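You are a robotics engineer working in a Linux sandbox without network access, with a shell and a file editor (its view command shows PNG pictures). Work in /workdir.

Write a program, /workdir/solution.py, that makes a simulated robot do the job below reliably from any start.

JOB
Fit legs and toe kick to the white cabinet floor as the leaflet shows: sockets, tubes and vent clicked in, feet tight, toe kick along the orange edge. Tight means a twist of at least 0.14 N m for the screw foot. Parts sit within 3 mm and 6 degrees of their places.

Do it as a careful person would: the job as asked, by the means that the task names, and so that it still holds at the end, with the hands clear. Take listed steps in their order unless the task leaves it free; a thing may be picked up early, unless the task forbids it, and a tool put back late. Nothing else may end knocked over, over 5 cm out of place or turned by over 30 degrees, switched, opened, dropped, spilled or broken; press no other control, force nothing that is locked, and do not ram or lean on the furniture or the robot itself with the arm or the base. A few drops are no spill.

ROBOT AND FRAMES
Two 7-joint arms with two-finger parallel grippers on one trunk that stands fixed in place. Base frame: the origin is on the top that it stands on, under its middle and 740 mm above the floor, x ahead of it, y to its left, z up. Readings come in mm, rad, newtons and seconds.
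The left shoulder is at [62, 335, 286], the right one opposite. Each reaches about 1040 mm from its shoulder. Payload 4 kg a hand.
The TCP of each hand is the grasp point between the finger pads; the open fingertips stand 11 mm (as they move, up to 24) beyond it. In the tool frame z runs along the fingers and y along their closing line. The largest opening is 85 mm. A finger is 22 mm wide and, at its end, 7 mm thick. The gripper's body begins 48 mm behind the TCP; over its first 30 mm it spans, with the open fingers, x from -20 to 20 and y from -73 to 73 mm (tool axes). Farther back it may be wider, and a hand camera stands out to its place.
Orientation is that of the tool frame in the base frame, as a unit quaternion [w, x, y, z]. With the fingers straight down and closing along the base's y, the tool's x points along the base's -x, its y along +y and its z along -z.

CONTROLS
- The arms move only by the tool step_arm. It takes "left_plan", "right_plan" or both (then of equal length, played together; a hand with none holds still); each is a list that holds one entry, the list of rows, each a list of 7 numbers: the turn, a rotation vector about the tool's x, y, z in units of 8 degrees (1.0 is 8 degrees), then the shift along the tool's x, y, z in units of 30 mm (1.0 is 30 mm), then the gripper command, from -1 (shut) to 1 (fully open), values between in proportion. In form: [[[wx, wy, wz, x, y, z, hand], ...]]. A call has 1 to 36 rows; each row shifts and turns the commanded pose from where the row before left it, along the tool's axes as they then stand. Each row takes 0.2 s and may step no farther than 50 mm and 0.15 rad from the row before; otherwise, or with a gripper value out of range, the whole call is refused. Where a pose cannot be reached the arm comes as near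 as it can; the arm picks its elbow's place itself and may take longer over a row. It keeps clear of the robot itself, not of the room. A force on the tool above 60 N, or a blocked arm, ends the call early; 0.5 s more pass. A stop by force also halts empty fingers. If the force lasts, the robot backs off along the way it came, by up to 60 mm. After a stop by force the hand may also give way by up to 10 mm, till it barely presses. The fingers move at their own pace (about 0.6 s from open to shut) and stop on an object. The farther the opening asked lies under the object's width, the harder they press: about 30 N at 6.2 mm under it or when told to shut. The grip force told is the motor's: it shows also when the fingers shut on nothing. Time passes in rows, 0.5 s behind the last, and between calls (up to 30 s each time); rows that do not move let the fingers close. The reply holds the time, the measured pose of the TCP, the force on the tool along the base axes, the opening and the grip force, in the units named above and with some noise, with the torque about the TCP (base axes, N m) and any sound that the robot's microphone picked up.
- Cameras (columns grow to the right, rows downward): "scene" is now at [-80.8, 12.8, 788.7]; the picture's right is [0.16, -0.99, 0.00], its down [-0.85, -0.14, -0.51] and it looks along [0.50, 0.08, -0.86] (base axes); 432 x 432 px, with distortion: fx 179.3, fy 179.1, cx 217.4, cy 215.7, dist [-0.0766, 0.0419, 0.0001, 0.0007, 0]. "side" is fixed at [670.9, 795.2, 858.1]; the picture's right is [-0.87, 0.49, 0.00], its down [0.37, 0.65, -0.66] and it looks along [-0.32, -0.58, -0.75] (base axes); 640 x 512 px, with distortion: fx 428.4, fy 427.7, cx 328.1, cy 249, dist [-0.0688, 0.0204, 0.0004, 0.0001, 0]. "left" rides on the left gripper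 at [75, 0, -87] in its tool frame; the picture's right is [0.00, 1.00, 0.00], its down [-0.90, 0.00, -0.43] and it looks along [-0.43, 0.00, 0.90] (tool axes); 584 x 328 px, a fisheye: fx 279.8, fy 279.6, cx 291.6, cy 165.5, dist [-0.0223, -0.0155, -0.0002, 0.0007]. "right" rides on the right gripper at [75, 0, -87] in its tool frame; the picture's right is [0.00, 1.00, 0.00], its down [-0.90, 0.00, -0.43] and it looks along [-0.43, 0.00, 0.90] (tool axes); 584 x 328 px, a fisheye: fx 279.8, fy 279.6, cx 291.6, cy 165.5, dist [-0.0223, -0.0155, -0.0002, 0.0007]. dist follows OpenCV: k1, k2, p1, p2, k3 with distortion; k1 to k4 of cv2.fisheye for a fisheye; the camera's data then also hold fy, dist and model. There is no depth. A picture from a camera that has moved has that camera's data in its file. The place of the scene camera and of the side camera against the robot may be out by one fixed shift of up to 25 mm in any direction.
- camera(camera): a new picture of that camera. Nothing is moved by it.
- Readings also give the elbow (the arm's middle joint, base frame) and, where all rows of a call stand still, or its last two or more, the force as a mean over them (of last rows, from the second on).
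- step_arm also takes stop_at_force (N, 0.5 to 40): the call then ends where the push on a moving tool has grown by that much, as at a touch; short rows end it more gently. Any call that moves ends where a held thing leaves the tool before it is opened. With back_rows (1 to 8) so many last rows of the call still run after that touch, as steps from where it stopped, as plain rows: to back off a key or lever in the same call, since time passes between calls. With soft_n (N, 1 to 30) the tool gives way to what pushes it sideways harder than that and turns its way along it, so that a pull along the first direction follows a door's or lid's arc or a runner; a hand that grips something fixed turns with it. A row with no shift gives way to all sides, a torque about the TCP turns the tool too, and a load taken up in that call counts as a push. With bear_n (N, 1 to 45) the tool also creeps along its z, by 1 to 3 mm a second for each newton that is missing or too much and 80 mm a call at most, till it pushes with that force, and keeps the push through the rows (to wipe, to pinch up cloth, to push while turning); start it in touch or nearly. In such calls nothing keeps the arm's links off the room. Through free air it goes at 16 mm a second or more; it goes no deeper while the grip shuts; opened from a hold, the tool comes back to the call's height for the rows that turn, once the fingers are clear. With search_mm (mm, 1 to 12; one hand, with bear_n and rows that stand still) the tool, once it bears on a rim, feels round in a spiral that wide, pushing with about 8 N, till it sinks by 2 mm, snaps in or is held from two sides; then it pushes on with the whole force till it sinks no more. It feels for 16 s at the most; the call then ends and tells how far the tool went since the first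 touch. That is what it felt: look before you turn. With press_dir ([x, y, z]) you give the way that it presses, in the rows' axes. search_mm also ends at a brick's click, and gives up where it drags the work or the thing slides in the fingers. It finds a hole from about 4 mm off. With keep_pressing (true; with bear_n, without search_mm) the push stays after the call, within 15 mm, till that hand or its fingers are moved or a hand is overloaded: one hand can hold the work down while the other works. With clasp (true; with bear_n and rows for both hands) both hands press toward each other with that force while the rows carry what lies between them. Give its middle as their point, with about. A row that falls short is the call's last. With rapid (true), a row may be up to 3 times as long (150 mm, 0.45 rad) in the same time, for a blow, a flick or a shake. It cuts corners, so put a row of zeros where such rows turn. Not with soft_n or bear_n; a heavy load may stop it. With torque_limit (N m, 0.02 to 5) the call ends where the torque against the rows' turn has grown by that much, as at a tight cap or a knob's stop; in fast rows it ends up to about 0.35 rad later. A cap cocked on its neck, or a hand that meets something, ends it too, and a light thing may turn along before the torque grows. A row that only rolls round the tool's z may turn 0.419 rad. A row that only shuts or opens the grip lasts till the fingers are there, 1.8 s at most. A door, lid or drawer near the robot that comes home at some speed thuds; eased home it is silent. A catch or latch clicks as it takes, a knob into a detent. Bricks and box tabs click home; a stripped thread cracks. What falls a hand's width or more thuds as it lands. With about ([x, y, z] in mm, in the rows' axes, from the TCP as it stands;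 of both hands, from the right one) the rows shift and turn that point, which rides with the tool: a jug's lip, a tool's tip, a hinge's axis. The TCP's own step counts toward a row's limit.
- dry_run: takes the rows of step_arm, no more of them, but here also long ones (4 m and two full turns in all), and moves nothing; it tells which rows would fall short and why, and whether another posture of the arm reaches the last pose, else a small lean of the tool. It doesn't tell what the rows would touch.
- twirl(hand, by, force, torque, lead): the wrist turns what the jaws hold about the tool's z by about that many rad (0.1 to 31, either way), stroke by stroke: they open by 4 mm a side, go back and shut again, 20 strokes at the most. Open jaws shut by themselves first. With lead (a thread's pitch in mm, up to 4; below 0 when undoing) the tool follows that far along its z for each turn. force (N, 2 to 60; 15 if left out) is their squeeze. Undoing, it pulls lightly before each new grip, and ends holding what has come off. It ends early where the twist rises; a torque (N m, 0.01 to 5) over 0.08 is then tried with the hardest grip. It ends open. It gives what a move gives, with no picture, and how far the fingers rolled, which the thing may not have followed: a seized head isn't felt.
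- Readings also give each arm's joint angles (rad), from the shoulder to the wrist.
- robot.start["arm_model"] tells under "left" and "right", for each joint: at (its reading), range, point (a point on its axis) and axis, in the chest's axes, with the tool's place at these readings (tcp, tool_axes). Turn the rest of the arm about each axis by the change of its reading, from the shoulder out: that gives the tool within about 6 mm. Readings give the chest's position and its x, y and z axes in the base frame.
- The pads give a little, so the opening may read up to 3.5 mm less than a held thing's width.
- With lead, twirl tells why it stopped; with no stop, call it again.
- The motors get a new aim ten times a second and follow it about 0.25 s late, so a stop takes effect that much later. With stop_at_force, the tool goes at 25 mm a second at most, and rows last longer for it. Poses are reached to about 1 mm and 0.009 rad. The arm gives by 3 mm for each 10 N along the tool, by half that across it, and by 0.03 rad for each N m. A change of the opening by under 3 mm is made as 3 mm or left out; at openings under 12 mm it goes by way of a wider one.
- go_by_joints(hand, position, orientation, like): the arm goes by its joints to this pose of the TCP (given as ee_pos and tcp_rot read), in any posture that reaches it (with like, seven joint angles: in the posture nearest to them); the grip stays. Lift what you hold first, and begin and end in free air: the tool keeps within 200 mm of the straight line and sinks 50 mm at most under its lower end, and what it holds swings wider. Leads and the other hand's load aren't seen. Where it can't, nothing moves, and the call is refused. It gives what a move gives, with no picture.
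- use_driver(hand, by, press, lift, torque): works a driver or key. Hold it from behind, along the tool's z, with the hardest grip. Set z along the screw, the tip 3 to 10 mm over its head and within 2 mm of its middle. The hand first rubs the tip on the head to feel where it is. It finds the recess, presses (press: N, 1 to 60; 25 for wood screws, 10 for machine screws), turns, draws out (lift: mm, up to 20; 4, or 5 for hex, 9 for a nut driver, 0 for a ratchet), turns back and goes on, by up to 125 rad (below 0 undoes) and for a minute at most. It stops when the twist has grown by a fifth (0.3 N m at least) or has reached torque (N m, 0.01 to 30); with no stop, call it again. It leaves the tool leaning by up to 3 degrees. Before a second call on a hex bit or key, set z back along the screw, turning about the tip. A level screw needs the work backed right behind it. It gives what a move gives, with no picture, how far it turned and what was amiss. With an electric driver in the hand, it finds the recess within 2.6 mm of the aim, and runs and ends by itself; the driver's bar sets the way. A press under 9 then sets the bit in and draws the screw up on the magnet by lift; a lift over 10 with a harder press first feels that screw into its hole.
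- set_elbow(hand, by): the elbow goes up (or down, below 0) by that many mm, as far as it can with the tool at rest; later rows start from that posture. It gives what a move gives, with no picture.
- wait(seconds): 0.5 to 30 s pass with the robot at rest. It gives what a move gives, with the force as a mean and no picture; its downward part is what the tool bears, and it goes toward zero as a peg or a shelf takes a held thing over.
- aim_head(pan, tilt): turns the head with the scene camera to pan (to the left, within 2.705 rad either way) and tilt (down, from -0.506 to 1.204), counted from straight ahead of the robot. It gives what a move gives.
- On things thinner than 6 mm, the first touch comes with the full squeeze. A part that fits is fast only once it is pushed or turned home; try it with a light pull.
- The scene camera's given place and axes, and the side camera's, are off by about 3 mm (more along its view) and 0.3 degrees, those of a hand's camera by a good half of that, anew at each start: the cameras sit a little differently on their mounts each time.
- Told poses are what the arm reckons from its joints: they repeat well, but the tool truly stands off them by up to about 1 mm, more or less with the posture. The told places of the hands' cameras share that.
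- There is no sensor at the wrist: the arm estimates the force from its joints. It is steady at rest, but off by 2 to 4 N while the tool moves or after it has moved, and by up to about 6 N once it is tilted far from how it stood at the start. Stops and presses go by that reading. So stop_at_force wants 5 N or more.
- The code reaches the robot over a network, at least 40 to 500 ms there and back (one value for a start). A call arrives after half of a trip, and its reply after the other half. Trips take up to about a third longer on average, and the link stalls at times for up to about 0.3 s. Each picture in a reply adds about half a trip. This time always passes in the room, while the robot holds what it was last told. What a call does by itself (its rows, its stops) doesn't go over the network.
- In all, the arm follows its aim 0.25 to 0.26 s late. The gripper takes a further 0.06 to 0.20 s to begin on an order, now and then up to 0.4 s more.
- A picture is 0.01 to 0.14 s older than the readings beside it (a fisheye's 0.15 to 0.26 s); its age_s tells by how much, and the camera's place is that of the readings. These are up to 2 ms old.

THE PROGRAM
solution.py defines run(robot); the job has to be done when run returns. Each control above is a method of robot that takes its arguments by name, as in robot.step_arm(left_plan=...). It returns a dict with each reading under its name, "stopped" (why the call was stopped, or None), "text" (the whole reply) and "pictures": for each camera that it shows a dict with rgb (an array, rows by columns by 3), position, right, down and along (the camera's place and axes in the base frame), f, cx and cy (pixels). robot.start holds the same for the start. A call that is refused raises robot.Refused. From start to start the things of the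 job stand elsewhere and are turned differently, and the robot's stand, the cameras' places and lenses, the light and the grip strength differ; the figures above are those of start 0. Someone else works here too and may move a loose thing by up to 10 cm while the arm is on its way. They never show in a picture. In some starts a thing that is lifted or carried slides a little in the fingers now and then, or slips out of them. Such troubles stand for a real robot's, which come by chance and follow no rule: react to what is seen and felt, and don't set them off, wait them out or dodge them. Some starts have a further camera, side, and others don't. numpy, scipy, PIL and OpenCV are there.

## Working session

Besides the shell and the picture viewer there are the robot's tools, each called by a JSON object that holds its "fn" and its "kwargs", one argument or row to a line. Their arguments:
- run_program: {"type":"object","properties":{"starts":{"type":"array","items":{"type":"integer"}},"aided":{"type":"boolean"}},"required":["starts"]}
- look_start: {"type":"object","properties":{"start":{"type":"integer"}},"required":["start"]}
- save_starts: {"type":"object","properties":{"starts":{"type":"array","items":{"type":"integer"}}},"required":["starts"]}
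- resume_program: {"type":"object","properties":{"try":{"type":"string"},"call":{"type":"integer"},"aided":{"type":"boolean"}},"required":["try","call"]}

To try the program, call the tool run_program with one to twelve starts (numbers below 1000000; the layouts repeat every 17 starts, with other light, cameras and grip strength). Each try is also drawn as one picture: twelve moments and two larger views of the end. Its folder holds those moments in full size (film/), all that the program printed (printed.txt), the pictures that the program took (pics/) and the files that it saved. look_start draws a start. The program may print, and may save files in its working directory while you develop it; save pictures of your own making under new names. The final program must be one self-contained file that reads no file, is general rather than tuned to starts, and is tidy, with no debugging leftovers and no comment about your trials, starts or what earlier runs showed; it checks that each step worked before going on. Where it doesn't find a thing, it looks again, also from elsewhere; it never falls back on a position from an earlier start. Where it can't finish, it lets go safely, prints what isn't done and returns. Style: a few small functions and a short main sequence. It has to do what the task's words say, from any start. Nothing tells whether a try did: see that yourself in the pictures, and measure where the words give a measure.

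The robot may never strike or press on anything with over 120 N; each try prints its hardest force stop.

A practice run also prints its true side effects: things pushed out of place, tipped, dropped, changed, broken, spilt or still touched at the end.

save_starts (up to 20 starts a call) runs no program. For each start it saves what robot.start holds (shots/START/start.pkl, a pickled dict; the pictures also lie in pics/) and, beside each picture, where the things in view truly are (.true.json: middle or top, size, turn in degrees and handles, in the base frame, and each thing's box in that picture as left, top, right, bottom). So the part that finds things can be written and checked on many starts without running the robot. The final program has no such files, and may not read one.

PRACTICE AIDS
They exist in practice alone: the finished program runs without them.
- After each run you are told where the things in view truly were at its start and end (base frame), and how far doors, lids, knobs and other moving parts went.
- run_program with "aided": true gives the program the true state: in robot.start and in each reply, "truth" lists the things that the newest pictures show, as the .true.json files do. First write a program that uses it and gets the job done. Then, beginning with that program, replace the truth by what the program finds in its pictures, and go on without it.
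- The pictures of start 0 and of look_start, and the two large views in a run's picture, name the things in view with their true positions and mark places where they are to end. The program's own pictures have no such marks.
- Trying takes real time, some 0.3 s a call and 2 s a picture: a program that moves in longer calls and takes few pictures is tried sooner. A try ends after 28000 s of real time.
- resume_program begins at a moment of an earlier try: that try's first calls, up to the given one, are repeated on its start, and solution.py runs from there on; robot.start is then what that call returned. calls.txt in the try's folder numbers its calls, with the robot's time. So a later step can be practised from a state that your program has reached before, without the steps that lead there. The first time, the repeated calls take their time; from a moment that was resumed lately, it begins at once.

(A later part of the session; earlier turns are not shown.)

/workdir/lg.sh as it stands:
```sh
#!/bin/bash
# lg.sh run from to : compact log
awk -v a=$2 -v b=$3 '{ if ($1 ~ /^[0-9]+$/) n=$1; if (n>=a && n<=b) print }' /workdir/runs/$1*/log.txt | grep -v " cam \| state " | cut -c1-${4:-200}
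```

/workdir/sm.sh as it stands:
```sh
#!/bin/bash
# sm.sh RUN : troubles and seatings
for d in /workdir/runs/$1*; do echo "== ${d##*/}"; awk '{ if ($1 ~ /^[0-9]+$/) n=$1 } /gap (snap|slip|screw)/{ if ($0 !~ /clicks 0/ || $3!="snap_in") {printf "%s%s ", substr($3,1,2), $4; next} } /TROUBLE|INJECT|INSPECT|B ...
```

```bash
cd /workdir; ./sm.sh 026 | grep -v "Trying again" | sed -e 's/measure_board gap measured/MB/' -e 's/ranked gap //' | cut -c1-170 | awk '/^==/{c=0} {c++; if (c<34) print}'
```

```text
== 026_start11
sn(0.3,-0.4,0.1) sn(-0.1,-0.1,-0.3) sn(0.4,0.5,-0.1) [srch 136] sn(-3.2,0.9,0.8) 
154: the fingers did not get hold of the clip
sl(0.3,-0.6,0.2) 
200: INSPECT 0.78(634,544,14,u1.00) 0.55(643,544,14,u1.00) clip(634.3,544.4,14.0) yaw-114.7 up1.00 T(0.3,0.4,0.0) y-25.0 t0 
sl(-0.0,0.1,-0.2) sn(0.0,-1.5,0.0) sn(1.9,3.8,-0.8) 
307: unseen gap BARE 0.13 
[srch 311] sn(1.7,0.2,0.1) sn(0.3,0.6,-0.2) sc(1.1,0.1,3.4) sc(-3.1,-1.1,3.5) sc(-0.3,1.6,2.7) sc(-0.4,-0.2,2.9) sl(-0.4,-0.7,0.8) 
476: MB (-98.4,0.0,21.7)  clip(-68.7,-125.5,32.0) y0 t0  clip(-71.4,124.6,32.0) y1 t0 board(-99.0,-1.5,66.0) y1 t0 [10s]
476: choose 7.0 left vent(494.7,231.7,9.5) yaw7.3 up0.00 fit=DRAG[-30.  60.] w0 toolz(0.00,0.00,-1.00) hold(-34,0,19) [11s]
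ev0.1 ev-0.1 ev0.3 ev0.5 
538: the vent did not click
542: MB (-98.7,-9.6,21.7)  clip(-67.6,-126.4,32.0) y0 t0  clip(-71.4,124.6,32.0) y1 t0 board(-97.7,-10.4,66.0) y1 t0 [14s]
ev-0.9 
574: INSPECT 0.63(620,-47,19,u-1.00) 0.62(620,-47,19,u1.00) vent(620.1,-47.3,19.9) yaw179.9 up-1.00 
ev1.0 
585: it found no way there; nothing moved
ev0.5 ev0.5 ev0.6 [srch 622] 
628: the vent did not click
632: MB (-99.5,-13.8,21.7)  clip(-69.7,-124.5,32.0) y0 t0  clip(-71.4,125.6,32.0) y0 t0 board(-98.6,-14.4,66.0) y0 t0 [8s]
ev0.8 ev0.1 ev0.2 sn(0.7,-0.5,2.8) 
670: MB (-99.6,-14.9,21.7)  clip(-68.7,-125.5,32.0) y1 t0  clip(-71.4,125.6,32.0) y1 t0 board(-98.5,-15.4,66.0) y1 t0 [7s]
681: MB (-99.6,0.1,21.7)  clip(-68.7,-125.5,32.0) y1 t0  clip(-71.4,125.6,32.0) y1 t0 board(-99.0,-0.5,66.0) y1 t0 [6s]
681: PRINT All parts are fitted.

== 026_start14
sn(0.6,-0.5,-0.6) sn(0.8,-0.0,-0.0) sn(0.3,0.1,0.1) sn(0.7,0.1,-0.8) sl(-0.3,-0.4,0.5) sl(0.3,-0.8,-0.2) sn(-0.0,-0.2,1.0) sn(-0.8,-0.4,-0.9) sn(0.5,2.0,-0.0) 
268: it found no way there; nothing moved
sn(-0.5,-0.9,-1.3) sc(-0.9,-0.4,2.3) sc(-0.3,-0.5,2.7) sc(0.4,1.9,3.5) sc(-0.9,-0.8,3.1) sl(0.2,0.5,0.1) 
393: MB (-98.3,1.3,21.7)  clip(-69.7,-124.5,32.0) y0 t0  clip(-68.4,124.7,32.0) y-1 t0 board(-98.1,1.6,66.0) y0 t0 [10s]
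393: no way to grasp a vent
396: MB (-98.6,1.5,21.7)  clip(-69.7,-124.5,32.0) y0 t0  clip(-68.4,124.7,32.0) y-1 t0 board(-98.1,1.6,66.0) y0 t0 [11s]
437: choose 7.6 left vent(469.5,223.9,9.5) yaw7.8 up0.00 fit=DRAG[10. 70.] w0 toolz(0.00,0.00,-1.00) hold(-34,0,19) [10s]
ev-0.1 ev-0.0 
480: the fingers did not get hold of the vent
484: MB (-98.7,8.4,21.7)  clip(-69.7,-124.5,32.0) y0 t0  clip(-68.4,124.7,32.0) y-1 t0 board(-98.1,1.6,66.0) y0 t0 [8s]
ev0.7 
494: it found no way there; nothing moved
ev-0.5 ev0.5 ev1.0 
533: the vent did not click
537: MB (-98.5,5.7,21.7)  clip(-69.7,-124.5,32.0) y-1 t0  clip(-68.4,125.7,32.0) y-1 t0 board(-97.3,5.6,66.0) y0 t0 [11s]
ev0.6 ev0.7 ev0.2 sn(0.9,0.8,-0.2) 
572: MB (-98.9,6.4,21.7)  clip(-69.7,-123.5,32.0) y-1 t0  clip(-68.4,125.7,32.0) y-1 t0 board(-98.3,6.6,66.0) y0 t0 [12s]
583: MB (-99.3,0.7,21.7)  clip(-69.7,-125.5,32.0) y0 t0  clip(-70.4,125.6,32.0) y0 t0 board(-99.1,0.5,66.0) y0 t0 [13s]
583: PRINT All parts are fitted.

== 026_start15
sn(-0.2,-0.1,0.1) sn(0.5,-0.9,-0.4) sn(0.6,0.1,-0.2) sn(0.2,-0.1,-0.7) sl(-0.5,-0.5,0.2) sl(0.8,0.2,1.3) 
203: it found no way there; nothing moved
sn(0.2,0.6,-0.0) sn(0.4,-0.3,-0.4) sn(1.0,-1.0,-0.1) sn(-0.6,-0.2,-0.2) sc(1.3,-0.2,1.5) sc(-1.0,-0.9,2.8) sc(-1.2,0.4,1.8) sc(-1.5,0.7,2.6) sl(-0.3,-1.5,4.7) 
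439: MB (-98.1,-0.3,21.7)  clip(-69.8,124.4,32.0) y0 t0  clip(-69.4,-125.1,32.0) y0 t0 board(-98.2,-0.9,66.0) y0 t0 [9s]
ev0.3 ev0.5 sn(0.0,-1.1,0.1) 
464: MB (-98.1,-1.2,21.7)  clip(-69.8,124.4,32.0) y0 t0  clip(-69.4,-126.1,32.0) y1 t0 board(-98.1,-1.8,66.0) y0 t0 [11s]
464: PRINT All parts are fitted.

== 026_start16
sn(0.1,-0.6,-0.3) sn(0.5,-1.2,-0.5) sn(0.3,-0.0,0.2) [srch 133] sn(-1.0,-1.9,-0.4) sl(0.2,-0.0,0.6) sl(0.9,-0.5,0.2) sn(-0.5,-0.3,-0.8) sn(0.3,0.2,-1.5) sn(0.5,-0.4,-0.8)
308: the fingers did not get hold of the foot
328: INSPECT 0.68(419,-714,16,u0.45) 0.03(422,-717,21,u-1.00) foot(419.4,-714.9,16.9) yaw-45.1 up0.45 T(0.4,0.1,-1.1) y68.0 t63 
sc(-0.7,-0.0,2.7) sc(0.0,1.1,3.7) 
406: it found no way there; nothing moved
sc(-1.0,0.9,2.7) sl(0.4,0.2,-1.2) 
470: MB (-97.8,1.3,21.7)  clip(-68.4,-124.4,32.0) y0 t0  clip(-68.1,124.5,32.0) y0 t0 board(-97.6,2.5,66.0) y0 t0 [6s]
ev0.1 ev0.5 sn(0.6,-1.3,0.0) 
498: MB (-98.0,0.0,21.7)  clip(-69.3,-125.5,32.0) y0 t0  clip(-68.2,125.5,32.0) y0 t0 board(-98.4,0.4,66.0) y0 t0 [11s]
498: PRINT All parts are fitted.

== 026_start34
[srch 71] sn(1.4,-0.9,-0.5) sn(-0.4,0.2,0.1) [srch 118] 
120: the socket did not click
sn(0.7,0.2,0.7) sn(-1.5,0.2,0.2) [srch 190] sl(-1.9,-0.1,0.6) sl(0.1,-0.3,-0.0) 
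244: INSPECT 0.83(188,-61,15,u0.00) -0.07(214,-87,15,u0.00) tube(188.6,-61.2,15.7) yaw134.2 up0.00 T(-0.4,-0.2,-0.3) y-46.0 t89 
sn(0.3,2.5,0.2) sn(-1.1,2.2,-0.5) sn(-0.7,-0.2,-0.5) sn(0.3,-0.2,-1.1) sc(-1.7,-0.1,3.3) sc(-1.9,1.2,3.2) sc(0.5,0.1,1.5) sc(0.1,-0.0,1.4) sl(-0.4,-0.9,-1.3) 
506: MB (-98.5,8.2,21.7)  clip(-68.7,-126.8,32.0) y0 t0  clip(-69.4,124.4,32.0) y0 t0 board(-97.8,-3.7,66.0) y0 t0 [7s]
517: MB (-98.5,-12.1,21.7)  clip(-68.7,-126.8,32.0) y0 t0  clip(-70.5,123.6,32.0) y0 t0 board(-98.2,-12.8,66.0) y0 t0 [6s]
528: MB (-97.9,0.1,21.7)  clip(-67.5,-126.0,32.0) y1 t0  clip(-69.6,123.4,32.0) y0 t0 board(-97.3,-0.8,66.0) y0 t0 [7s]
ev0.3 ev0.3 ev-1.3 ev1.4 ev0.3 ev-0.1 
595: it found no way there; nothing moved
ev0.3 ev0.9 sn(0.4,1.9,-0.2) 
628: MB (-97.9,-0.2,21.7)  clip(-67.5,-126.0,32.0) y0 t0  clip(-68.4,124.2,32.0) y0 t0 board(-96.3,-0.9,66.0) y0 t0 [8s]
628: PRINT All parts are fitted.

== 026_start38
sn(-0.2,0.1,-0.1) [srch 94] sn(4.2,-2.6,-0.5) sn(0.5,-0.0,-0.5) sn(0.2,0.1,0.5) sl(-0.4,-0.1,-0.0) sl(-0.2,0.4,0.1) sn(0.7,-0.4,-1.4) sn(0.8,0.4,-0.5) sn(0.6,-0.3,-0.3) 
287: choose 2.0 left tube(423.5,-249.4,15.7) yaw85.1 up0.00 T(-0.5,0.6,0.7) y86.0 t90 fit=DRAG[-60. -20.] w0 toolz(0.00,-0.00,-1.00) hold(-40,0,38) [33s]
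329: INSPECT 0.72(406,-260,15,u0.00) 0.54(407,-272,15,u0.00) tube(406.6,-260.4,15.7) yaw92.9 up0.00 T(-0.4,0.6,0.7) y-177.0 t90 
sn(0.2,-0.4,0.3) sc(1.3,1.6,3.7) 
404: the fingers did not get hold of the foot
428: INSPECT 0.74(180,-137,18,u0.45) 0.03(183,-133,25,u0.00) foot(180.5,-137.3,18.0) yaw167.4 up0.45 T(-0.5,0.7,0.0) y86.0 t63 
sc(0.0,-2.7,2.6) sc(0.0,0.5,3.3) sc(-0.8,-1.1,2.4) sl(-0.3,-0.0,0.6) 
546: MB (-98.9,1.0,21.7)  clip(-69.7,125.5,32.0) y0 t0  clip(-69.6,-124.8,32.0) y0 t0 board(-99.2,0.8,66.0) y0 t0  vent(145.6,163.8,10.0) y6 t90 [10s]
546: choose 6.1 left vent(433.0,328.6,9.5) yaw3.4 up0.00 T(0.0,2.6,-0.5) y93.0 t90 fit=DRAG[-10.  10.] w0 toolz(-0.00,-0.34,-0.94) hold(-32,8,19) [13s]
ev1.3 
571: it found no way there; nothing moved
ev0.9 ev0.5 ev0.9 sn(0.2,2.7,-1.9) 
614: MB (-99.3,3.7,21.7)  clip(-69.6,124.5,32.0) y0 t0  clip(-70.6,-124.9,32.0) y0 t0 board(-99.3,3.8,66.0) y0 t0  vent(-99.3,3.8,91.0) y0 t0 [8s]
625: MB (-99.7,0.6,21.7)  clip(-69.6,124.5,32.0) y0 t0  clip(-70.5,-125.9,32.0) y0 t0 board(-99.1,-0.2,66.0) y0 t0  vent(-99.1,-0.2,91.0) y0 t0 [8s]
625: PRINT All parts are fitted.

== 026_start39
[srch 72] sn(-3.2,-1.7,0.2) sn(-0.1,-0.2,-0.1) sn(0.5,-0.6,0.2) sn(-0.2,-0.0,-0.1) sl(0.2,0.2,0.3) sl(-0.1,-0.1,-0.1) sn(-0.2,0.2,-0.2) sn(-0.4,-0.0,-1.3) 
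250: it found no way there; nothing moved
sn(-0.4,0.1,-0.3) sn(-1.0,0.8,-0.2) sc(-1.4,-1.4,2.4) sc(0.1,0.1,4.9) sc(-1.8,2.3,3.5) sc(-2.0,-1.5,2.4) sl(1.0,0.9,0.3) 
459: MB (-97.4,2.3,21.7)  clip(-69.4,124.7,32.0) y0 t0  clip(-68.6,-126.5,32.0) y0 t0 board(-97.1,0.6,66.0) y0 t0 [6s]
470: MB (-97.6,0.6,21.7)  clip(-69.4,124.7,32.0) y0 t0  clip(-68.6,-127.5,32.0) y0 t0 board(-97.0,-1.4,66.0) y0 t0 [8s]
ev-1.3 ev1.5 
516: INSPECT 0.08(594,-224,9,u0.00) 0.07(594,-250,9,u0.00) vent(594.4,-224.6,9.5) yaw-89.6 up0.00 
526: INSPECT 0.33(517,-232,1,u-0.17) 0.33(517,-232,1,u0.17) vent(517.4,-232.1,1.5) yaw168.1 up-0.17 
526: no way to grasp a vent
530: MB (-97.7,0.0,21.7)  clip(-69.4,124.7,32.0) y0 t0  clip(-68.6,-127.5,32.0) y0 t0 board(-97.0,-1.4,66.0) y0 t0 [23s]
594: INSPECT 0.34(517,-310,3,u0.19) 0.34(517,-305,3,u-0.19) vent(517.9,-310.6,3.1) yaw179.1 up0.19 
594: no way to grasp a vent
598: MB (-97.7,-0.1,21.7)  clip(-69.4,124.7,32.0) y0 t0  clip(-68.6,-127.5,32.0) y0 t0 board(-97.0,-1.4,66.0) y0 t0 [21s]
636: it found no way there; nothing moved
667: INSPECT 0.33(517,-310,1,u-0.19) 0.33(517,-267,1,u-0.18) vent(517.6,-310.3,1.9) yaw-169.8 up-0.19 
667: no way to grasp a vent
671: MB (-97.7,-0.2,21.7)  clip(-69.4,124.7,32.0) y0 t0  clip(-68.6,-127.5,32.0) y0 t0 board(-97.0,-1.4,66.0) y0 t0 [22s]
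733: INSPECT 0.39(520,-266,16,u-0.20) 0.39(520,-266,16,u0.20) vent(520.6,-266.1,16.7) yaw177.8 up-0.20 
744: the fingers did not get hold of the vent
748: MB (-97.8,-0.3,21.7)  clip(-69.4,124.7,32.0) y0 t0  clip(-68.6,-127.5,32.0) y0 t0 board(-97.0,-1.4,66.0) y0 t0 [8s]
768: INSPECT 0.35(520,-306,16,u-0.17) 0.35(520,-307,16,u0.17) vent(520.3,-306.9,16.8) yaw179.3 up-0.17 
779: the fingers did not get hold of the vent
782: MB (-97.8,-0.4,21.7)  clip(-69.4,124.7,32.0) y0 t0  clip(-68.6,-127.5,32.0) y0 t0 board(-97.0,-1.4,66.0) y0 t0 [5s]
802: INSPECT 0.35(517,-291,1,u0.14) 0.34(517,-291,1,u-0.14) vent(517.9,-291.9,1.3) yaw-176.3 up0.14 
802: no way to grasp a vent
806: MB (-97.8,-0.4,21.7)  clip(-69.4,124.7,32.0) y0 t0  clip(-68.6,-127.5,32.0) y0 t0 board(-97.0,-1.4,66.0) y0 t0 [16s]
847: choose 6.7 right vent(445.5,-293.9,9.5) yaw179.4 up0.00 fit=DRAG[  0. -50.] w0 toolz(0.00,0.00,-1.00) hold(-34,0,19) [10s]
868: INSPECT 0.31(517,-320,0,u-0.15) 0.30(519,-309,16,u0.17) vent(517.5,-321.0,-0.2) yaw179.2 up-0.15 
868: no way to grasp a vent
871: MB (-97.8,-0.1,21.7)  clip(-69.4,124.7,32.0) y0 t0  clip(-68.6,-127.5,32.0) y0 t0 board(-97.0,-1.4,66.0) y0 t0 [16s]
909: it found no way there; nothing moved
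918: choose 6.4 right vent(401.3,-336.2,9.5) yaw90.1 up0.00 fit=DRAG[ 10. -20.] w0 toolz(0.00,0.00,-1.00) hold(-34,-0,19) [14s]
== 026_start43
sn(1.1,0.4,0.0) 
86: the arm stopped on its way: stopped (left hand): the held thing left the tool; the commanded pose is now the measured one
96: INSPECT 0.60(408,72,36,u1.00) 0.28(408,73,36,u-1.00) socket(408.7,72.7,36.5) yaw0.0 up1.00 T(-0.3,0.7,-0.5) y8.0 t0 
[srch 112] sn(5.4,1.1,0.1) 
129: the fingers did not get hold of the socket
151: INSPECT 0.68(171,249,18,u1.00) 0.21(171,249,12,u-1.00) socket(171.7,249.5,18.5) yaw0.0 up1.00 T(-0.3,0.5,-0.5) y172.0 t0 
sn(0.3,-0.2,-0.1) 
185: the socket has slipped out
202: INSPECT 0.71(112,441,18,u1.00) 0.19(112,441,18,u-1.00) socket(112.7,441.2,18.5) yaw0.0 up1.00 T(-0.3,1.2,-0.5) y4.0 t0 
sn(0.5,-0.3,0.0) sl(-0.7,0.1,0.1) sl(-1.6,0.0,0.1) sn(-0.0,-0.4,0.1) sn(0.6,1.0,-0.4) sn(0.3,2.9,-0.5) 
352: the arm stopped on its way: stopped (left hand): the held thing left the tool; the commanded pose is now the measured one
368: INSPECT -0.09(287,31,33,u0.00) -0.15(284,32,33,u-0.24) tube(287.9,31.4,33.7) yaw-9.2 up0.00 T(1.9,9.4,-28.3) y-113.0 t0 
383: INSPECT 0.03(270,14,33,u0.00) 0.02(273,21,25,u-0.09) tube(270.8,14.9,33.7) yaw171.9 up0.00 T(-15.2,-7.1,-28.3) y-113.0 t0 
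396: INSPECT -0.51(467,241,15,u0.00) -0.51(471,254,26,u-0.08) tube(467.8,241.3,15.7) yaw-148.5 up0.00 
445: the tube has slipped out
463: INSPECT 0.78(301,151,33,u0.00) -0.39(296,181,55,u-1.00) tube(301.1,151.5,33.7) yaw178.2 up0.00 T(-0.9,0.5,-0.3) y-91.0 t89 
sn(0.5,0.6,-1.8) sc(-1.2,-0.1,2.4) sc(0.3,-2.2,3.1) sc(0.0,-1.4,3.5) sc(-1.5,-0.1,2.0) sl(-0.3,0.3,0.8) 
597: MB (-98.0,1.5,21.7)  clip(-70.4,-124.3,32.0) y-1 t0  clip(-68.1,126.8,32.0) y-1 t0 board(-97.3,2.2,66.0) y-1 t0 [7s]
608: MB (-98.0,-0.1,21.7)  clip(-70.4,-124.3,32.0) y-1 t0  clip(-68.1,126.8,32.0) y-1 t0 board(-97.5,0.2,66.0) y-1 t0 [10s]
ev1.2 ev0.9 sn(0.5,2.5,-0.3) 
635: MB (-98.1,2.3,21.7)  clip(-70.4,-124.3,32.0) y-1 t0  clip(-68.1,126.8,32.0) y-1 t0 board(-97.2,3.2,66.0) y-1 t0 [7s]
646: MB (-98.1,1.0,21.7)  clip(-70.4,-124.3,32.0) y-1 t0  clip(-68.1,126.8,32.0) y-1 t0 board(-97.3,2.2,66.0) y0 t0 [8s]
646: PRINT All parts are fitted.

== 026_start46
sn(-0.5,-0.2,-0.1) sn(-0.1,-0.1,-0.3) sn(-0.5,-0.0,-0.3) sn(0.4,0.3,0.0) sl(-0.1,-0.3,0.1) sl(0.2,-0.1,-0.1) sn(0.5,0.6,-2.1) 
222: it found no way there; nothing moved
sn(-0.5,1.0,0.2) sn(0.8,0.0,0.0) sn(-0.8,1.3,-0.6) sc(-1.4,2.3,4.4) sc(-1.2,-0.5,2.7) sc(1.2,1.3,2.6) sc(3.4,1.8,2.8) sl(0.9,0.0,13.8) 
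394: MB (-97.7,-0.2,21.7)  clip(-70.2,-125.5,32.0) y0 t0  clip(-68.7,124.6,32.0) y0 t0 board(-98.9,1.0,79.0) y0 t6 [12s]
ev0.2 ev0.1 
409: the vent does not find its notch
413: MB (-97.5,-0.3,21.7)  clip(-70.2,-125.5,32.0) y0 t0  clip(-68.7,124.6,32.0) y0 t0 board(-98.9,1.0,79.0) y0 t6 [16s]
ev0.2 ev0.4 ev0.3 
435: the vent does not find its notch
439: MB (-97.5,-0.3,21.7)  clip(-70.2,-125.5,32.0) y0 t0  clip(-68.7,124.6,32.0) y0 t0 board(-98.9,1.0,79.0) y0 t6 [10s]
ev1.3 ev0.9 ev0.6 
472: the vent did not click
476: MB (-98.7,5.4,21.7)  clip(-71.5,-123.6,32.0) y-1 t0  clip(-68.7,124.6,32.0) y-1 t0 board(-98.1,11.1,66.0) y-1 t0 [14s]
ev-1.0 ev-0.8 ev-0.8 ev-2.1 ev1.7 ev1.9 ev2.6 
553: the vent did not click
557: MB (-98.9,8.0,21.7)  clip(-71.3,-124.6,32.0) y-1 t0  clip(-68.7,124.6,32.0) y-1 t0 board(-97.7,8.2,66.0) y-1 t0 [12s]
ev1.2 ev0.8 ev0.3 sn(-0.3,1.1,-0.2) 
592: MB (-99.1,9.7,21.7)  clip(-71.3,-124.6,32.0) y-1 t0  clip(-68.8,125.5,32.0) y-1 t0 board(-99.0,10.0,66.0) y0 t0 [9s]
603: MB (-99.4,0.4,21.7)  clip(-71.3,-124.6,32.0) y0 t0  clip(-69.7,124.4,32.0) y0 t0 board(-99.8,0.8,66.0) y0 t0 [10s]
603: PRINT All parts are fitted.

== 026_start64
sn(1.0,0.6,-0.4) sn(0.4,0.4,-0.1) [srch 114] sn(0.7,0.7,-0.1) sn(0.2,1.3,-0.1) sl(0.0,-0.0,-0.0) sl(-0.6,0.2,0.0) sn(1.9,0.5,-1.4) sn(0.9,1.7,0.3) sn(1.5,2.1,-0.0) sn(1.6
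446: MB (-98.0,0.1,21.7)  clip(-68.0,-125.0,32.0) y0 t0  clip(-70.0,125.0,32.0) y1 t0 board(-97.0,-1.0,66.0) y0 t0 [8s]
ev0.6 ev0.9 sn(0.0,1.2,-0.1) 
473: MB (-98.3,1.0,21.7)  clip(-68.0,-125.0,32.0) y0 t0  clip(-70.0,125.0,32.0) y1 t0 board(-98.0,0.0,66.0) y0 t0 [7s]
473: PRINT All parts are fitted.

== 026_start8
[srch 72] sn(-0.4,-1.3,-0.2) [srch 96] sn(-6.9,1.1,-0.4) 
122: INSPECT 0.62(314,208,18,u1.00) 0.26(313,209,18,u-1.00) socket(314.1,208.9,18.5) yaw0.0 up1.00 T(1.1,-1.1,-0.5) y163.0 t0 
sn(-0.3,-0.1,-0.3) sn(-0.5,0.7,0.2) sl(0.2,0.1,0.3) sl(0.2,0.3,-0.2) sn(-0.4,0.5,1.2) 
245: it found no way there; nothing moved
sn(-0.5,0.4,-0.1) sn(0.4,1.2,-0.9) sn(-0.4,0.3,-1.8) sc(-3.4,-0.6,3.3) sc(0.6,1.9,4.4) sc(-1.1,0.1,4.3) sc(-1.0,3.3,3.9) sl(0.4,0.1,-1.1) 
457: MB (-98.5,0.9,21.7)  clip(-69.4,-124.7,32.0) y0 t0  clip(-70.7,123.5,32.0) y0 t0 board(-98.0,1.4,66.0) y0 t0 [6s]
ev-0.9 ev1.3 ev2.5 
489: it found no way there; nothing moved
ev2.7 ev1.0 ev2.3 sn(0.3,0.9,0.6) 
529: MB (-98.4,1.5,21.7)  clip(-68.4,-124.7,32.0) y0 t0  clip(-70.7,124.5,32.0) y0 t0 board(-98.0,1.4,66.0) y0 t0 [10s]
540: MB (-98.1,0.4,21.7)  clip(-68.4,-124.7,32.0) y0 t0  clip(-68.7,124.5,32.0) y0 t0 board(-97.0,0.4,66.0) y0 t0 [11s]
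540: PRINT All parts are fitted.

== 026_start91
sn(0.3,0.1,-0.1) sn(0.4,-0.3,-0.4) sn(-0.3,-0.0,-0.0) sn(0.3,-0.9,-0.2) sl(-0.0,-0.1,-0.0) sl(-0.3,0.4,0.4) 
213: it found no way there; nothing moved
sn(1.2,-0.7,0.8) sn(0.7,-0.1,0.6) sn(0.3,0.5,1.7) sn(1.3,0.3,-1.6) sc(-0.3,-0.7,2.4) sc(0.8,-0.5,3.9) sc(-0.0,0.2,2.6) sc(4.6,2.3,2.5) sl(0.1,0.1,-0.2) 
480: MB (-97.7,0.3,21.7)  clip(-68.4,124.7,32.0) y0 t0  clip(-68.7,-124.5,32.0) y0 t0 board(-96.0,-0.4,66.0) y0 t0 [6s]
486: choose 6.8 left vent(478.4,154.6,9.5) yaw2.2 up0.00 fit=DRAG[-10.  30.] w0 toolz(-0.09,-0.33,-0.94) hold(-32,8,21) [12s]
ev-0.6 ev0.8 ev0.0 ev0.0 ev0.2 ev0.2 [srch 562] 
568: the vent did not click
572: MB (-98.0,-6.1,21.7)  clip(-68.4,124.7,32.0) y0 t0  clip(-68.6,-126.5,32.0) y0 t0 board(-96.8,-6.4,66.0) y0 t0 [8s]
ev-0.2 ev0.5 ev0.5 
596: the vent does not find its notch
600: MB (-97.9,-5.6,21.7)  clip(-68.4,124.7,32.0) y0 t0  clip(-68.6,-126.5,32.0) y0 t0 board(-96.8,-6.4,66.0) y0 t0 [10s]
ev0.6 ev0.9 ev0.5 sn(0.8,-0.4,-0.1) 
635: MB (-98.1,-3.5,21.7)  clip(-68.4,124.7,32.0) y0 t0  clip(-68.6,-126.5,32.0) y0 t0 board(-96.9,-3.4,66.0) y0 t0 [9s]
646: MB (-98.4,-0.3,21.7)  clip(-69.4,125.7,32.0) y0 t0  clip(-69.6,-126.5,32.0) y0 t0 board(-99.0,-0.5,66.0) y0 t0 [11s]
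646: PRINT All parts are fitted.
```

```bash
cd /workdir; ./lg.sh 026_start39 470 517 190; echo; ./lg.sh 026_start43 340 356 190;  ./lg.sh 026_start43 357 470 250 | grep -v " step \| go_b "
```

```text
  . fit_resting 0.48 d(-0.5,0.0,0.0) cabinet floor(321.6,19.2,9.0) yaw-1.4 up1.00 T(0.6,0.2,0.0) y-92.0 t0 
  . fit_resting 0.48 d(-0.5,0.0,0.0) cabinet floor(321.6,19.2,9.0) yaw-1.4 up1.00 T(0.6,0.2,0.0) y-92.0 t0 
  . measure_board gap measured (-97.6,0.6,21.7)  clip(-69.4,124.7,32.0) y0 t0  clip(-68.6,-127.5,32.0) y0 t0 board(-97.0,-1.4,66.0) y0 t0 [8s]
  . choose 6.8 right vent(484.9,102.8,9.5) yaw165.0 up0.00 fit=False w38 toolz(0.13,0.48,-0.87) hold(-16,9,19) [4s]
471 1409 step r (233.5,15.7,226.2) F(-1,4,2) w48.4  
472 1414 go_b r (482.7,94.0,205.2) F(-3,3,0) w48.4  
473 1416 go_b r (482.6,94.0,95.0) F(-0,4,2) w48.4  
  . fit_resting 0.74 d(2.0,3.7,0.0) vent(486.9,106.3,9.5) yaw165.4 up0.00 
476 1421 step r (484.9,97.6,25.2) F(-2,1,2) w48.4 stop=12 
477 1422 step r (484.7,97.6,25.6) F(-2,2,2) w37.8  
478 1425 step r (484.9,97.0,95.7) F(-2,3,-1) w37.8  
  . fit_held 0.74 d(0.9,-0.4,-1.2)(-0.0,0.0,-0.0) vent(487.1,104.1,79.7) yaw-25.4 up-0.00 
  . fit_held 0.73 d(1.0,-0.4,-1.4)(0.0,0.1,-0.0) vent(487.1,103.9,79.8) yaw-79.1 up-0.00 
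  . chamfer_evidence -1.3 
  . destination vent(620.0,-172.0,60.5) yaw90.0 up0.00 final=False q(-0.2,1.0,0.0,1.4,-1.1,1.4,2.4) [5s]
481 1433 go_b r (485.0,96.2,204.6) F(-2,4,-0) w37.8  
482 1446 go_b r (620.3,-187.7,458.8) F(-4,4,-1) w37.8  
483 1449 go_b r (620.4,-187.6,138.0) F(-2,1,1) w37.8  
  . chamfer_evidence 1.5 
486 1453 step r (620.8,-187.3,83.2) F(-1,2,1) w37.8 stop=8 
487 1455 step r (620.5,-186.8,68.3) F(-2,3,4) w37.8 stop=6 
488 1456 step r (620.4,-186.8,67.2) F(-4,2,2) w48.0  
489 1458 step r (620.1,-186.8,137.0) F(-3,2,-1) w48.0  
  . gap after toe kick(224.1,22.2,65.7) yaw-1.4 up1.00 T(0.1,1.2,-0.3) y-92.0 t0
  . choose 1.9 right vent(620.0,-172.0,60.5) yaw90.0 up0.00 fit=True w12 toolz(0.87,-0.00,-0.50) hold(0,-10,39) 
492 1461 step r (620.3,-186.7,136.7) F(-3,2,-1) w37.4  
493 1464 go_b r (620.2,-186.7,337.0) F(-3,2,0) w37.4  
494 1465 go_b r (644.5,-229.0,402.9) F(-4,3,0) w37.4  
495 1469 go_b r (668.6,-160.7,239.1) F(-0,2,-0) w37.4  
496 1474 go_b r (599.6,-171.6,250.2) F(1,4,-0) w37.4  
497 1476 go_b r (599.1,-172.1,139.7) F(1,3,1) w37.4  
  . fit_resting 0.23 d(-2.3,1.2,-0.0) vent(617.7,-171.0,60.5) yaw90.5 up0.00 
500 1479 go_b r (600.2,-172.3,251.3) F(0,3,-2) w37.4  
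501 1484 go_b r (605.1,-232.5,225.6) F(-0,4,2) w37.4  
504 1488 go_b r (605.9,-116.7,226.2) F(-0,0,1) w37.4  
  . find vent 1.04(593,-221,0) 0.98(593,-250,0) 0.69(517,-231,0) 0.66(567,-131,0) 0.65(512,-229,10) 0.65(600,-250,0) 0.63(558,-209,0) [3s]
507 1494 step r (606.0,-116.9,226.1) F(-0,0,1) w84.6  heard:thud
508 1503 go_b r (579.0,-221.4,103.0) F(-2,2,1) w84.6  
511 1516 go_b r (601.1,-234.3,102.8) F(-2,0,1) w84.6  
514 1522 go_b r (605.5,-213.2,102.4) F(-2,2,0) w84.6  
  . find vent 0.19(622,-228,0) 
  . ranked gap INSPECT 0.08(594,-224,9,u0.00) 0.07(594,-250,9,u0.00) vent(594.4,-224.6,9.5) yaw-89.6 up0.00 
517 1535 step r (605.6,-213.3,102.4) F(-2,2,0) w84.6  

340 778 go_b r (178.9,-603.9,340.2) F(-1,-0,-0) w40.9 dq(0.2,-0.0,0.2,0.0,0.0,0.0,-0.0)  
341 779 step l (179.5,603.3,339.9) F(-0,-1,-0) w40.9  
342 783 go_b l (417.8,275.0,248.3) F(0,0,1) w40.9  
343 786 go_b l (74.1,-90.8,151.2) F(2,-0,-0) w40.9  
344 787 go_b l (74.8,-90.7,101.3) F(1,1,1) w40.9  
  . fit_resting 0.86 d(0.9,0.6,-0.0) tube(74.2,-94.0,15.7) yaw68.5 up0.00 T(0.2,1.0,0.7) y68.0 t90 
347 792 step l (74.6,-90.5,31.8) F(1,0,-1) w40.9 stop=12 
348 793 step l (74.7,-90.5,32.0) F(1,0,-1) w31.4  
349 796 step l (74.8,-90.0,101.6) F(1,0,-0) w31.4  
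  . fit_held 0.69 d(0.2,0.1,0.0)(0.0,0.1,-0.0) tube(73.3,-93.2,84.9) yaw-9.4 up0.00 T(0.3,0.8,-0.1) y-44.0 t90 
  . fit_held 0.82 d(0.1,-0.1,-1.0)(0.0,2.3,-0.0) tube(73.2,-94.0,86.0) yaw-107.7 up-0.04 T(0.2,-0.0,1.0) y-44.0 t90 
  . destination tube(332.3,152.9,33.7) yaw180.0 up0.00 final=False q(0.5,0.5,0.0,2.0,-0.2,0.9,-0.4) [13s]
352 808 go_b l (327.7,150.1,228.6) F(-0,0,0) w0.0  stopp:stopped (left): the held thing left the tool heard:thud
  !! TROUBLE the arm stopped on its way: stopped (left hand): the held thing left the tool; the commanded pose is now the measured one
  . gap PRINT Trying again: the arm stopped on its way: stopped (left hand): the held thing left the tool; the commanded pose is now the measured one.
353 812 go_b l (354.0,88.8,226.3) F(1,0,0) w0.0  
356 815 go_b l (354.1,209.6,226.4) F(2,0,-1) w0.0  
  . find tube 0.70(310,61,10) 0.61(251,-12,0) 0.55(464,275,0) 0.45(461,244,0) 0.45(494,2,-10) 0.40(325,152,-10) 0.37(457,201,0) [5s]
  . find tube 0.29(297,36,0) 
  . ranked gap INSPECT -0.09(287,31,33,u0.00) -0.15(284,32,33,u-0.24) tube(287.9,31.4,33.7) yaw-9.2 up0.00 T(1.9,9.4,-28.3) y-113.0 t0 
  . find tube 0.34(270,15,0) 0.13(286,-22,-10) 
  . ranked gap INSPECT 0.03(270,14,33,u0.00) 0.02(273,21,25,u-0.09) tube(270.8,14.9,33.7) yaw171.9 up0.00 T(-15.2,-7.1,-28.3) y-113.0 t0 
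  . find tube  
  . ranked gap INSPECT -0.51(467,241,15,u0.00) -0.51(471,254,26,u-0.08) tube(467.8,241.3,15.7) yaw-148.5 up0.00 
  . find toe kick 1.15(515,-169,10) 1.09(515,-169,10) 0.86(515,-207,10) 0.64(515,-241,10) 
  . find tube 1.11(301,152,0) 0.40(290,155,10) 0.38(520,-7,0) 0.36(323,159,10) 0.33(319,164,-10) 0.33(404,-325,0) 0.31(520,-59,10) [4s]
  . find foot 1.63(419,-325,10) 1.61(592,-171,10) 1.58(160,-23,10) 1.52(297,-136,10) 0.99(403,35,-10) 0.71(378,284,-10) 0.53(613,-177,5) [10s]
  . find vent 1.41(488,232,10) 1.16(488,232,-10) 0.76(500,232,0) 0.74(485,197,10) 0.74(491,259,10) 0.73(400,-236,0) 0.55(401,-242,10) [10s]
  . take_stock foot(419,-326,22); foot(592,-171,22); foot(160,-24,22); foot(298,-137,22); vent(489,232,19); toe (515,-170,50); tube(301,152,34) [27s]
  . choose 1.7 right tube(301.5,152.4,33.7) yaw178.8 up0.00 T(-0.5,1.4,-0.3) y-90.0 t89 fit=True w31 toolz(0.71,-0.01,-0.71) hold(-10,-0,56) 
  . fit_resting 0.74 d(-0.1,-1.3,-0.0) tube(301.4,151.3,33.7) yaw178.6 up0.00 T(-0.6,0.3,-0.3) y-90.0 t89 
  !! TROUBLE the tube has slipped out
  . gap PRINT Trying again: the tube has slipped out.
  . find tube 1.22(301,150,0) 0.59(324,155,-10) 0.57(284,233,10) 0.54(227,308,0) 0.51(457,200,0) 0.46(279,241,-10) 0.45(302,65,10) 
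  . find tube 1.03(301,151,0) 0.35(308,116,10) 0.09(296,181,-10) 
  . ranked gap INSPECT 0.78(301,151,33,u0.00) -0.39(296,181,55,u-1.00) tube(301.1,151.5,33.7) yaw178.2 up0.00 T(-0.9,0.5,-0.3) y-91.0 t89 
  . choose 1.4 right tube(301.1,151.5,33.7) yaw178.2 up0.00 T(-0.9,0.5,-0.3) y-91.0 t89 fit=True w31 toolz(0.71,-0.02,-0.71) hold(-10,0,56) 
  . fit_resting 0.69 d(0.7,-0.6,0.0) tube(301.8,151.0,33.7) yaw178.0 up0.00 T(-0.2,-0.0,-0.3) y-91.0 t89 
```

```bash
cd /workdir; ./lg.sh 026_start11 496 540 170 | grep -v " go_b \|fit_resting.*cabinet"; echo ....; ./lg.sh 026_start11 600 668 170 | grep -v " go_b \|fit_resting.*cabinet"
```

```text
496 1562 step l (458.3,330.9,96.0) F(-2,1,0) w37.9  
  . fit_held 0.78 d(0.4,0.5,-0.2)(0.0,-0.0,0.0) vent(463.7,291.2,80.2) yaw-116.9 up-0.00 
  . fit_held 0.76 d(0.8,0.6,-0.5)(-0.0,-0.4,0.0) vent(463.7,291.2,80.3) yaw176.2 up-0.00 
  . chamfer_evidence 0.1 
  . destination vent(620.0,-76.0,60.5) yaw-0.0 up0.00 final=False q(1.0,0.8,-0.0,1.7,1.7,0.8,0.8) [4s]
  . chamfer_evidence -0.1 
504 1584 step l (604.1,-76.6,115.2) F(-2,-3,2) w37.9 stop=8 
505 1587 step l (604.3,-77.0,104.3) F(-2,-1,2) w37.9 stop=6 stopp:row 8 (left): F
506 1588 step l (604.3,-77.0,104.2) F(-2,-1,2) w48.0  
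507 1590 step l (604.3,-76.4,173.9) F(-1,-2,2) w48.0  
  . gap after toe kick(223.2,122.0,65.7) yaw-1.1 up1.00 T(-0.8,0.0,-0.3) y89.0 t0
  . choose 1.9 right vent(620.0,-76.0,60.5) yaw-0.0 up0.00 fit=True w12 toolz(-0.00,0.97,-0.26) hold(0,4,36) 
513 1602 step r (181.0,-604.1,339.5) F(-0,-0,-1) w22.3  
  . fit_resting 0.76 d(-0.9,0.5,-0.0) vent(619.1,-75.5,60.5) yaw0.0 up0.00 
518 1613 step r (618.4,-93.6,64.3) F(-4,-1,-2) w22.3 stop=12 
519 1615 step r (618.5,-93.7,64.4) F(-3,-2,-1) w12.0  
520 1618 step r (618.4,-92.9,134.8) F(-3,-1,-4) w12.0  
  . fit_held 0.24 d(1.8,-1.1,0.3)(-0.0,-0.1,-0.0) vent(617.2,-74.0,132.1) yaw0.0 up0.00 
  . fit_held 0.21 d(5.9,-0.7,-1.8)(-0.0,-6.8,-0.0) vent(617.7,-75.6,134.4) yaw0.0 up0.12 
  . chamfer_evidence 0.3 
  . destination vent(223.2,122.0,90.7) yaw-1.1 up1.00 final=True q(1.3,0.7,-0.0,1.3,0.1,1.4,0.3) 
  . chamfer_evidence 0.5 
527 1634 step r (224.1,124.9,159.5) F(-1,1,5) w12.0 stop=9 
528 1636 step r (224.6,125.0,148.0) F(-0,4,5) w12.0 stop=9 
529 1638 step r (225.0,118.5,145.5) F(-1,3,3) w12.0  
530 1639 step r (224.1,120.7,139.5) F(-1,0,3) w12.0  
  . hover vent(223.0,118.4,120.6) yaw-1.1 up1.00
531 1643 step r (224.1,122.3,120.2) F(-1,0,-1) w12.0 stop=9 stopp:row 15 (right): F
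532 1645 step r (224.5,122.7,120.0) F(-2,-0,13) w12.0 bear=12 
533 1647 step r (224.6,123.4,120.0) F(-3,-3,22) w12.0 bear=22 
534 1650 step r (224.6,124.3,117.5) F(-2,-4,30) w12.0 bear=32 
535 1651 step r (224.7,124.2,117.7) F(0,2,-2) w18.0  
536 1652 step r (224.7,124.3,117.8) F(0,2,-1) w12.0  
537 1655 step r (224.7,125.3,117.2) F(-2,-2,23) w12.0 bear=22 
538 1657 step r (225.1,128.2,103.1) F(-1,-3,30) w12.0 bear=36 
  !! TROUBLE the vent did not click
  . gap snap_in (0.4,5.4,31.5) clicks 0
  . gap PRINT Trying again: the vent did not click.
539 1661 step r (224.9,124.6,163.8) F(-1,-1,-3) w12.0  
....
  . fit_resting 0.85 d(0.2,-0.3,-0.0) vent(248.2,-154.3,60.5) yaw90.2 up0.00 
605 1835 step l (231.8,-154.7,68.0) F(-2,-2,2) w22.1 stop=12 
606 1836 step l (231.9,-154.7,68.2) F(-2,-1,2) w12.0  
607 1839 step l (232.5,-154.8,138.9) F(-1,-2,1) w12.0  
  . fit_held 0.84 d(0.7,0.4,-0.1)(0.0,0.1,-0.0) vent(248.3,-154.5,130.2) yaw90.2 up0.00 
  . fit_held 0.84 d(0.7,0.4,-0.3)(0.0,0.2,-0.0) vent(248.1,-154.5,130.3) yaw90.2 up0.00 
  . chamfer_evidence 0.5 
  . destination vent(223.2,112.3,90.7) yaw-1.3 up1.00 final=True q(1.2,0.5,-0.0,1.9,0.2,1.3,-2.8) 
610 go_by_joints REFUSED it found no way there; nothing moved (1.16,0.38,-0.01,1.81,0.21,1.44,-2.80)
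  !! TROUBLE it found no way there; nothing moved
  . chamfer_evidence 0.6 
616 1859 step l (223.0,105.5,153.0) F(-1,-2,-0) w12.0 stop=9 
617 1861 step l (223.0,105.5,142.6) F(-1,-0,-0) w12.0 stop=9 
618 1862 step l (223.1,100.1,142.6) F(-1,0,-0) w12.0  
619 1863 step l (223.1,101.9,141.5) F(0,-2,11) w12.0  
  . hover vent(223.8,110.2,125.7) yaw-1.7 up1.00
620 1865 step l (223.2,102.9,136.3) F(-0,-1,2) w12.0 stop=9 stopp:row 6 (left): F
621 1867 step l (222.6,103.4,135.1) F(0,-1,11) w12.0 bear=12 
622 1881 step l (223.6,103.7,126.4) F(-1,0,2) w12.0 bear=12 sear=3 stopp:row 8 (left): it sank and bears again, or is held from two sides the l:[1.2, 0.5, -9.0]
623 1883 step l (224.1,103.4,126.2) F(-2,2,20) w12.0 bear=22 
624 1886 step l (223.9,103.3,124.4) F(-3,0,31) w12.0 bear=32 
625 1887 step l (223.9,103.3,124.5) F(-1,0,1) w18.0  
626 1889 step l (224.0,103.3,124.5) F(-1,0,1) w12.0  
627 1891 step l (224.1,103.0,124.3) F(-2,1,24) w12.0 bear=22 
628 1893 step l (224.4,102.5,117.8) F(-2,1,31) w12.0 bear=36 
  !! TROUBLE the vent did not click
  . gap snap_in (1.5,-0.5,11.5) clicks 0
  . gap PRINT Trying again: the vent did not click.
629 1897 step l (224.4,103.6,175.6) F(0,-2,-0) w12.0  
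  . measure_board gap measured (-99.5,-13.8,21.7)  clip(-69.7,-124.5,32.0) y0 t0  clip(-71.4,125.6,32.0) y0 t0 board(-98.6,-14.4,66.0) y0 t0 [8s]
  . destination vent(620.0,-76.0,19.0) yaw-90.0 up1.00 final=False q(0.8,0.9,-0.1,1.4,0.7,0.7,-1.3) [4s]
  . chamfer_evidence 0.8 
636 1915 step l (611.4,-75.4,49.9) F(-1,-1,0) w12.0 stop=8 
637 1917 step l (611.9,-75.4,49.2) F(-1,0,2) w12.0 stop=6 stopp:row 5 (left): F
638 1918 step l (611.9,-75.4,49.1) F(-0,-0,1) w22.1  
639 1920 step l (610.8,-75.3,119.6) F(-1,-0,1) w22.1  
  . gap after toe kick(223.5,108.2,65.7) yaw-1.6 up1.00 T(-0.5,-0.8,-0.3) y88.0 t0
  . choose 0.2 left vent(620.0,-76.0,19.0) yaw-90.0 up1.00 fit=True w12 toolz(0.26,-0.00,-0.97) hold(0,-4,36) 
642 1923 step l (610.9,-75.4,119.1) F(-1,-0,2) w22.1  
  . fit_resting 0.79 d(4.3,1.4,0.0) vent(624.3,-74.6,19.0) yaw-90.0 up1.00 
647 1931 step l (620.2,-74.3,36.2) F(-2,0,0) w22.1 stop=12 
648 1933 step l (620.3,-74.4,36.1) F(-2,-0,1) w12.0  
649 1936 step l (620.5,-74.6,106.6) F(-0,-0,1) w12.0  
  . fit_held 0.66 d(0.3,-0.9,-0.1)(-0.0,0.4,0.0) vent(624.9,-73.6,89.0) yaw-90.0 up1.00 
  . fit_held 0.71 d(-0.8,-0.9,3.6)(-0.0,2.4,0.0) vent(625.2,-73.6,85.3) yaw-90.0 up1.00 
  . chamfer_evidence 0.1 
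  . destination vent(223.5,108.2,90.7) yaw-1.6 up1.00 final=True q(1.1,0.3,-0.0,2.0,0.1,1.0,-2.7) 
  . chamfer_evidence 0.2 
656 1950 step l (223.8,104.2,153.6) F(-1,-1,-0) w12.0 stop=9 
657 1952 step l (223.6,105.2,144.5) F(-2,-0,0) w12.0 stop=9 
658 1954 step l (224.3,98.0,143.5) F(-1,-1,1) w12.0  
659 1955 step l (224.2,104.1,139.4) F(-0,-1,0) w12.0  
  . hover vent(223.4,108.5,122.4) yaw-1.6 up1.00
660 1959 step l (224.4,103.8,111.9) F(-1,-1,4) w12.0 stop=9 stopp:row 17 (left): F
661 1961 step l (224.5,103.4,111.8) F(-1,0,11) w12.0 bear=12 
662 1964 step l (224.8,103.1,111.3) F(-2,0,22) w12.0 bear=22 
663 1966 step l (224.6,102.8,110.4) F(-3,1,30) w12.0 bear=32 heard:snap
  . gap snap_in (0.7,-0.5,2.8) clicks 1
664 1968 step l (224.4,102.8,110.5) F(0,-1,2) w22.1  
665 1970 step l (224.4,103.4,170.1) F(-0,-1,1) w22.1  
  . gap after vent(223.2,108.7,90.7) yaw-1.6 up1.00
```

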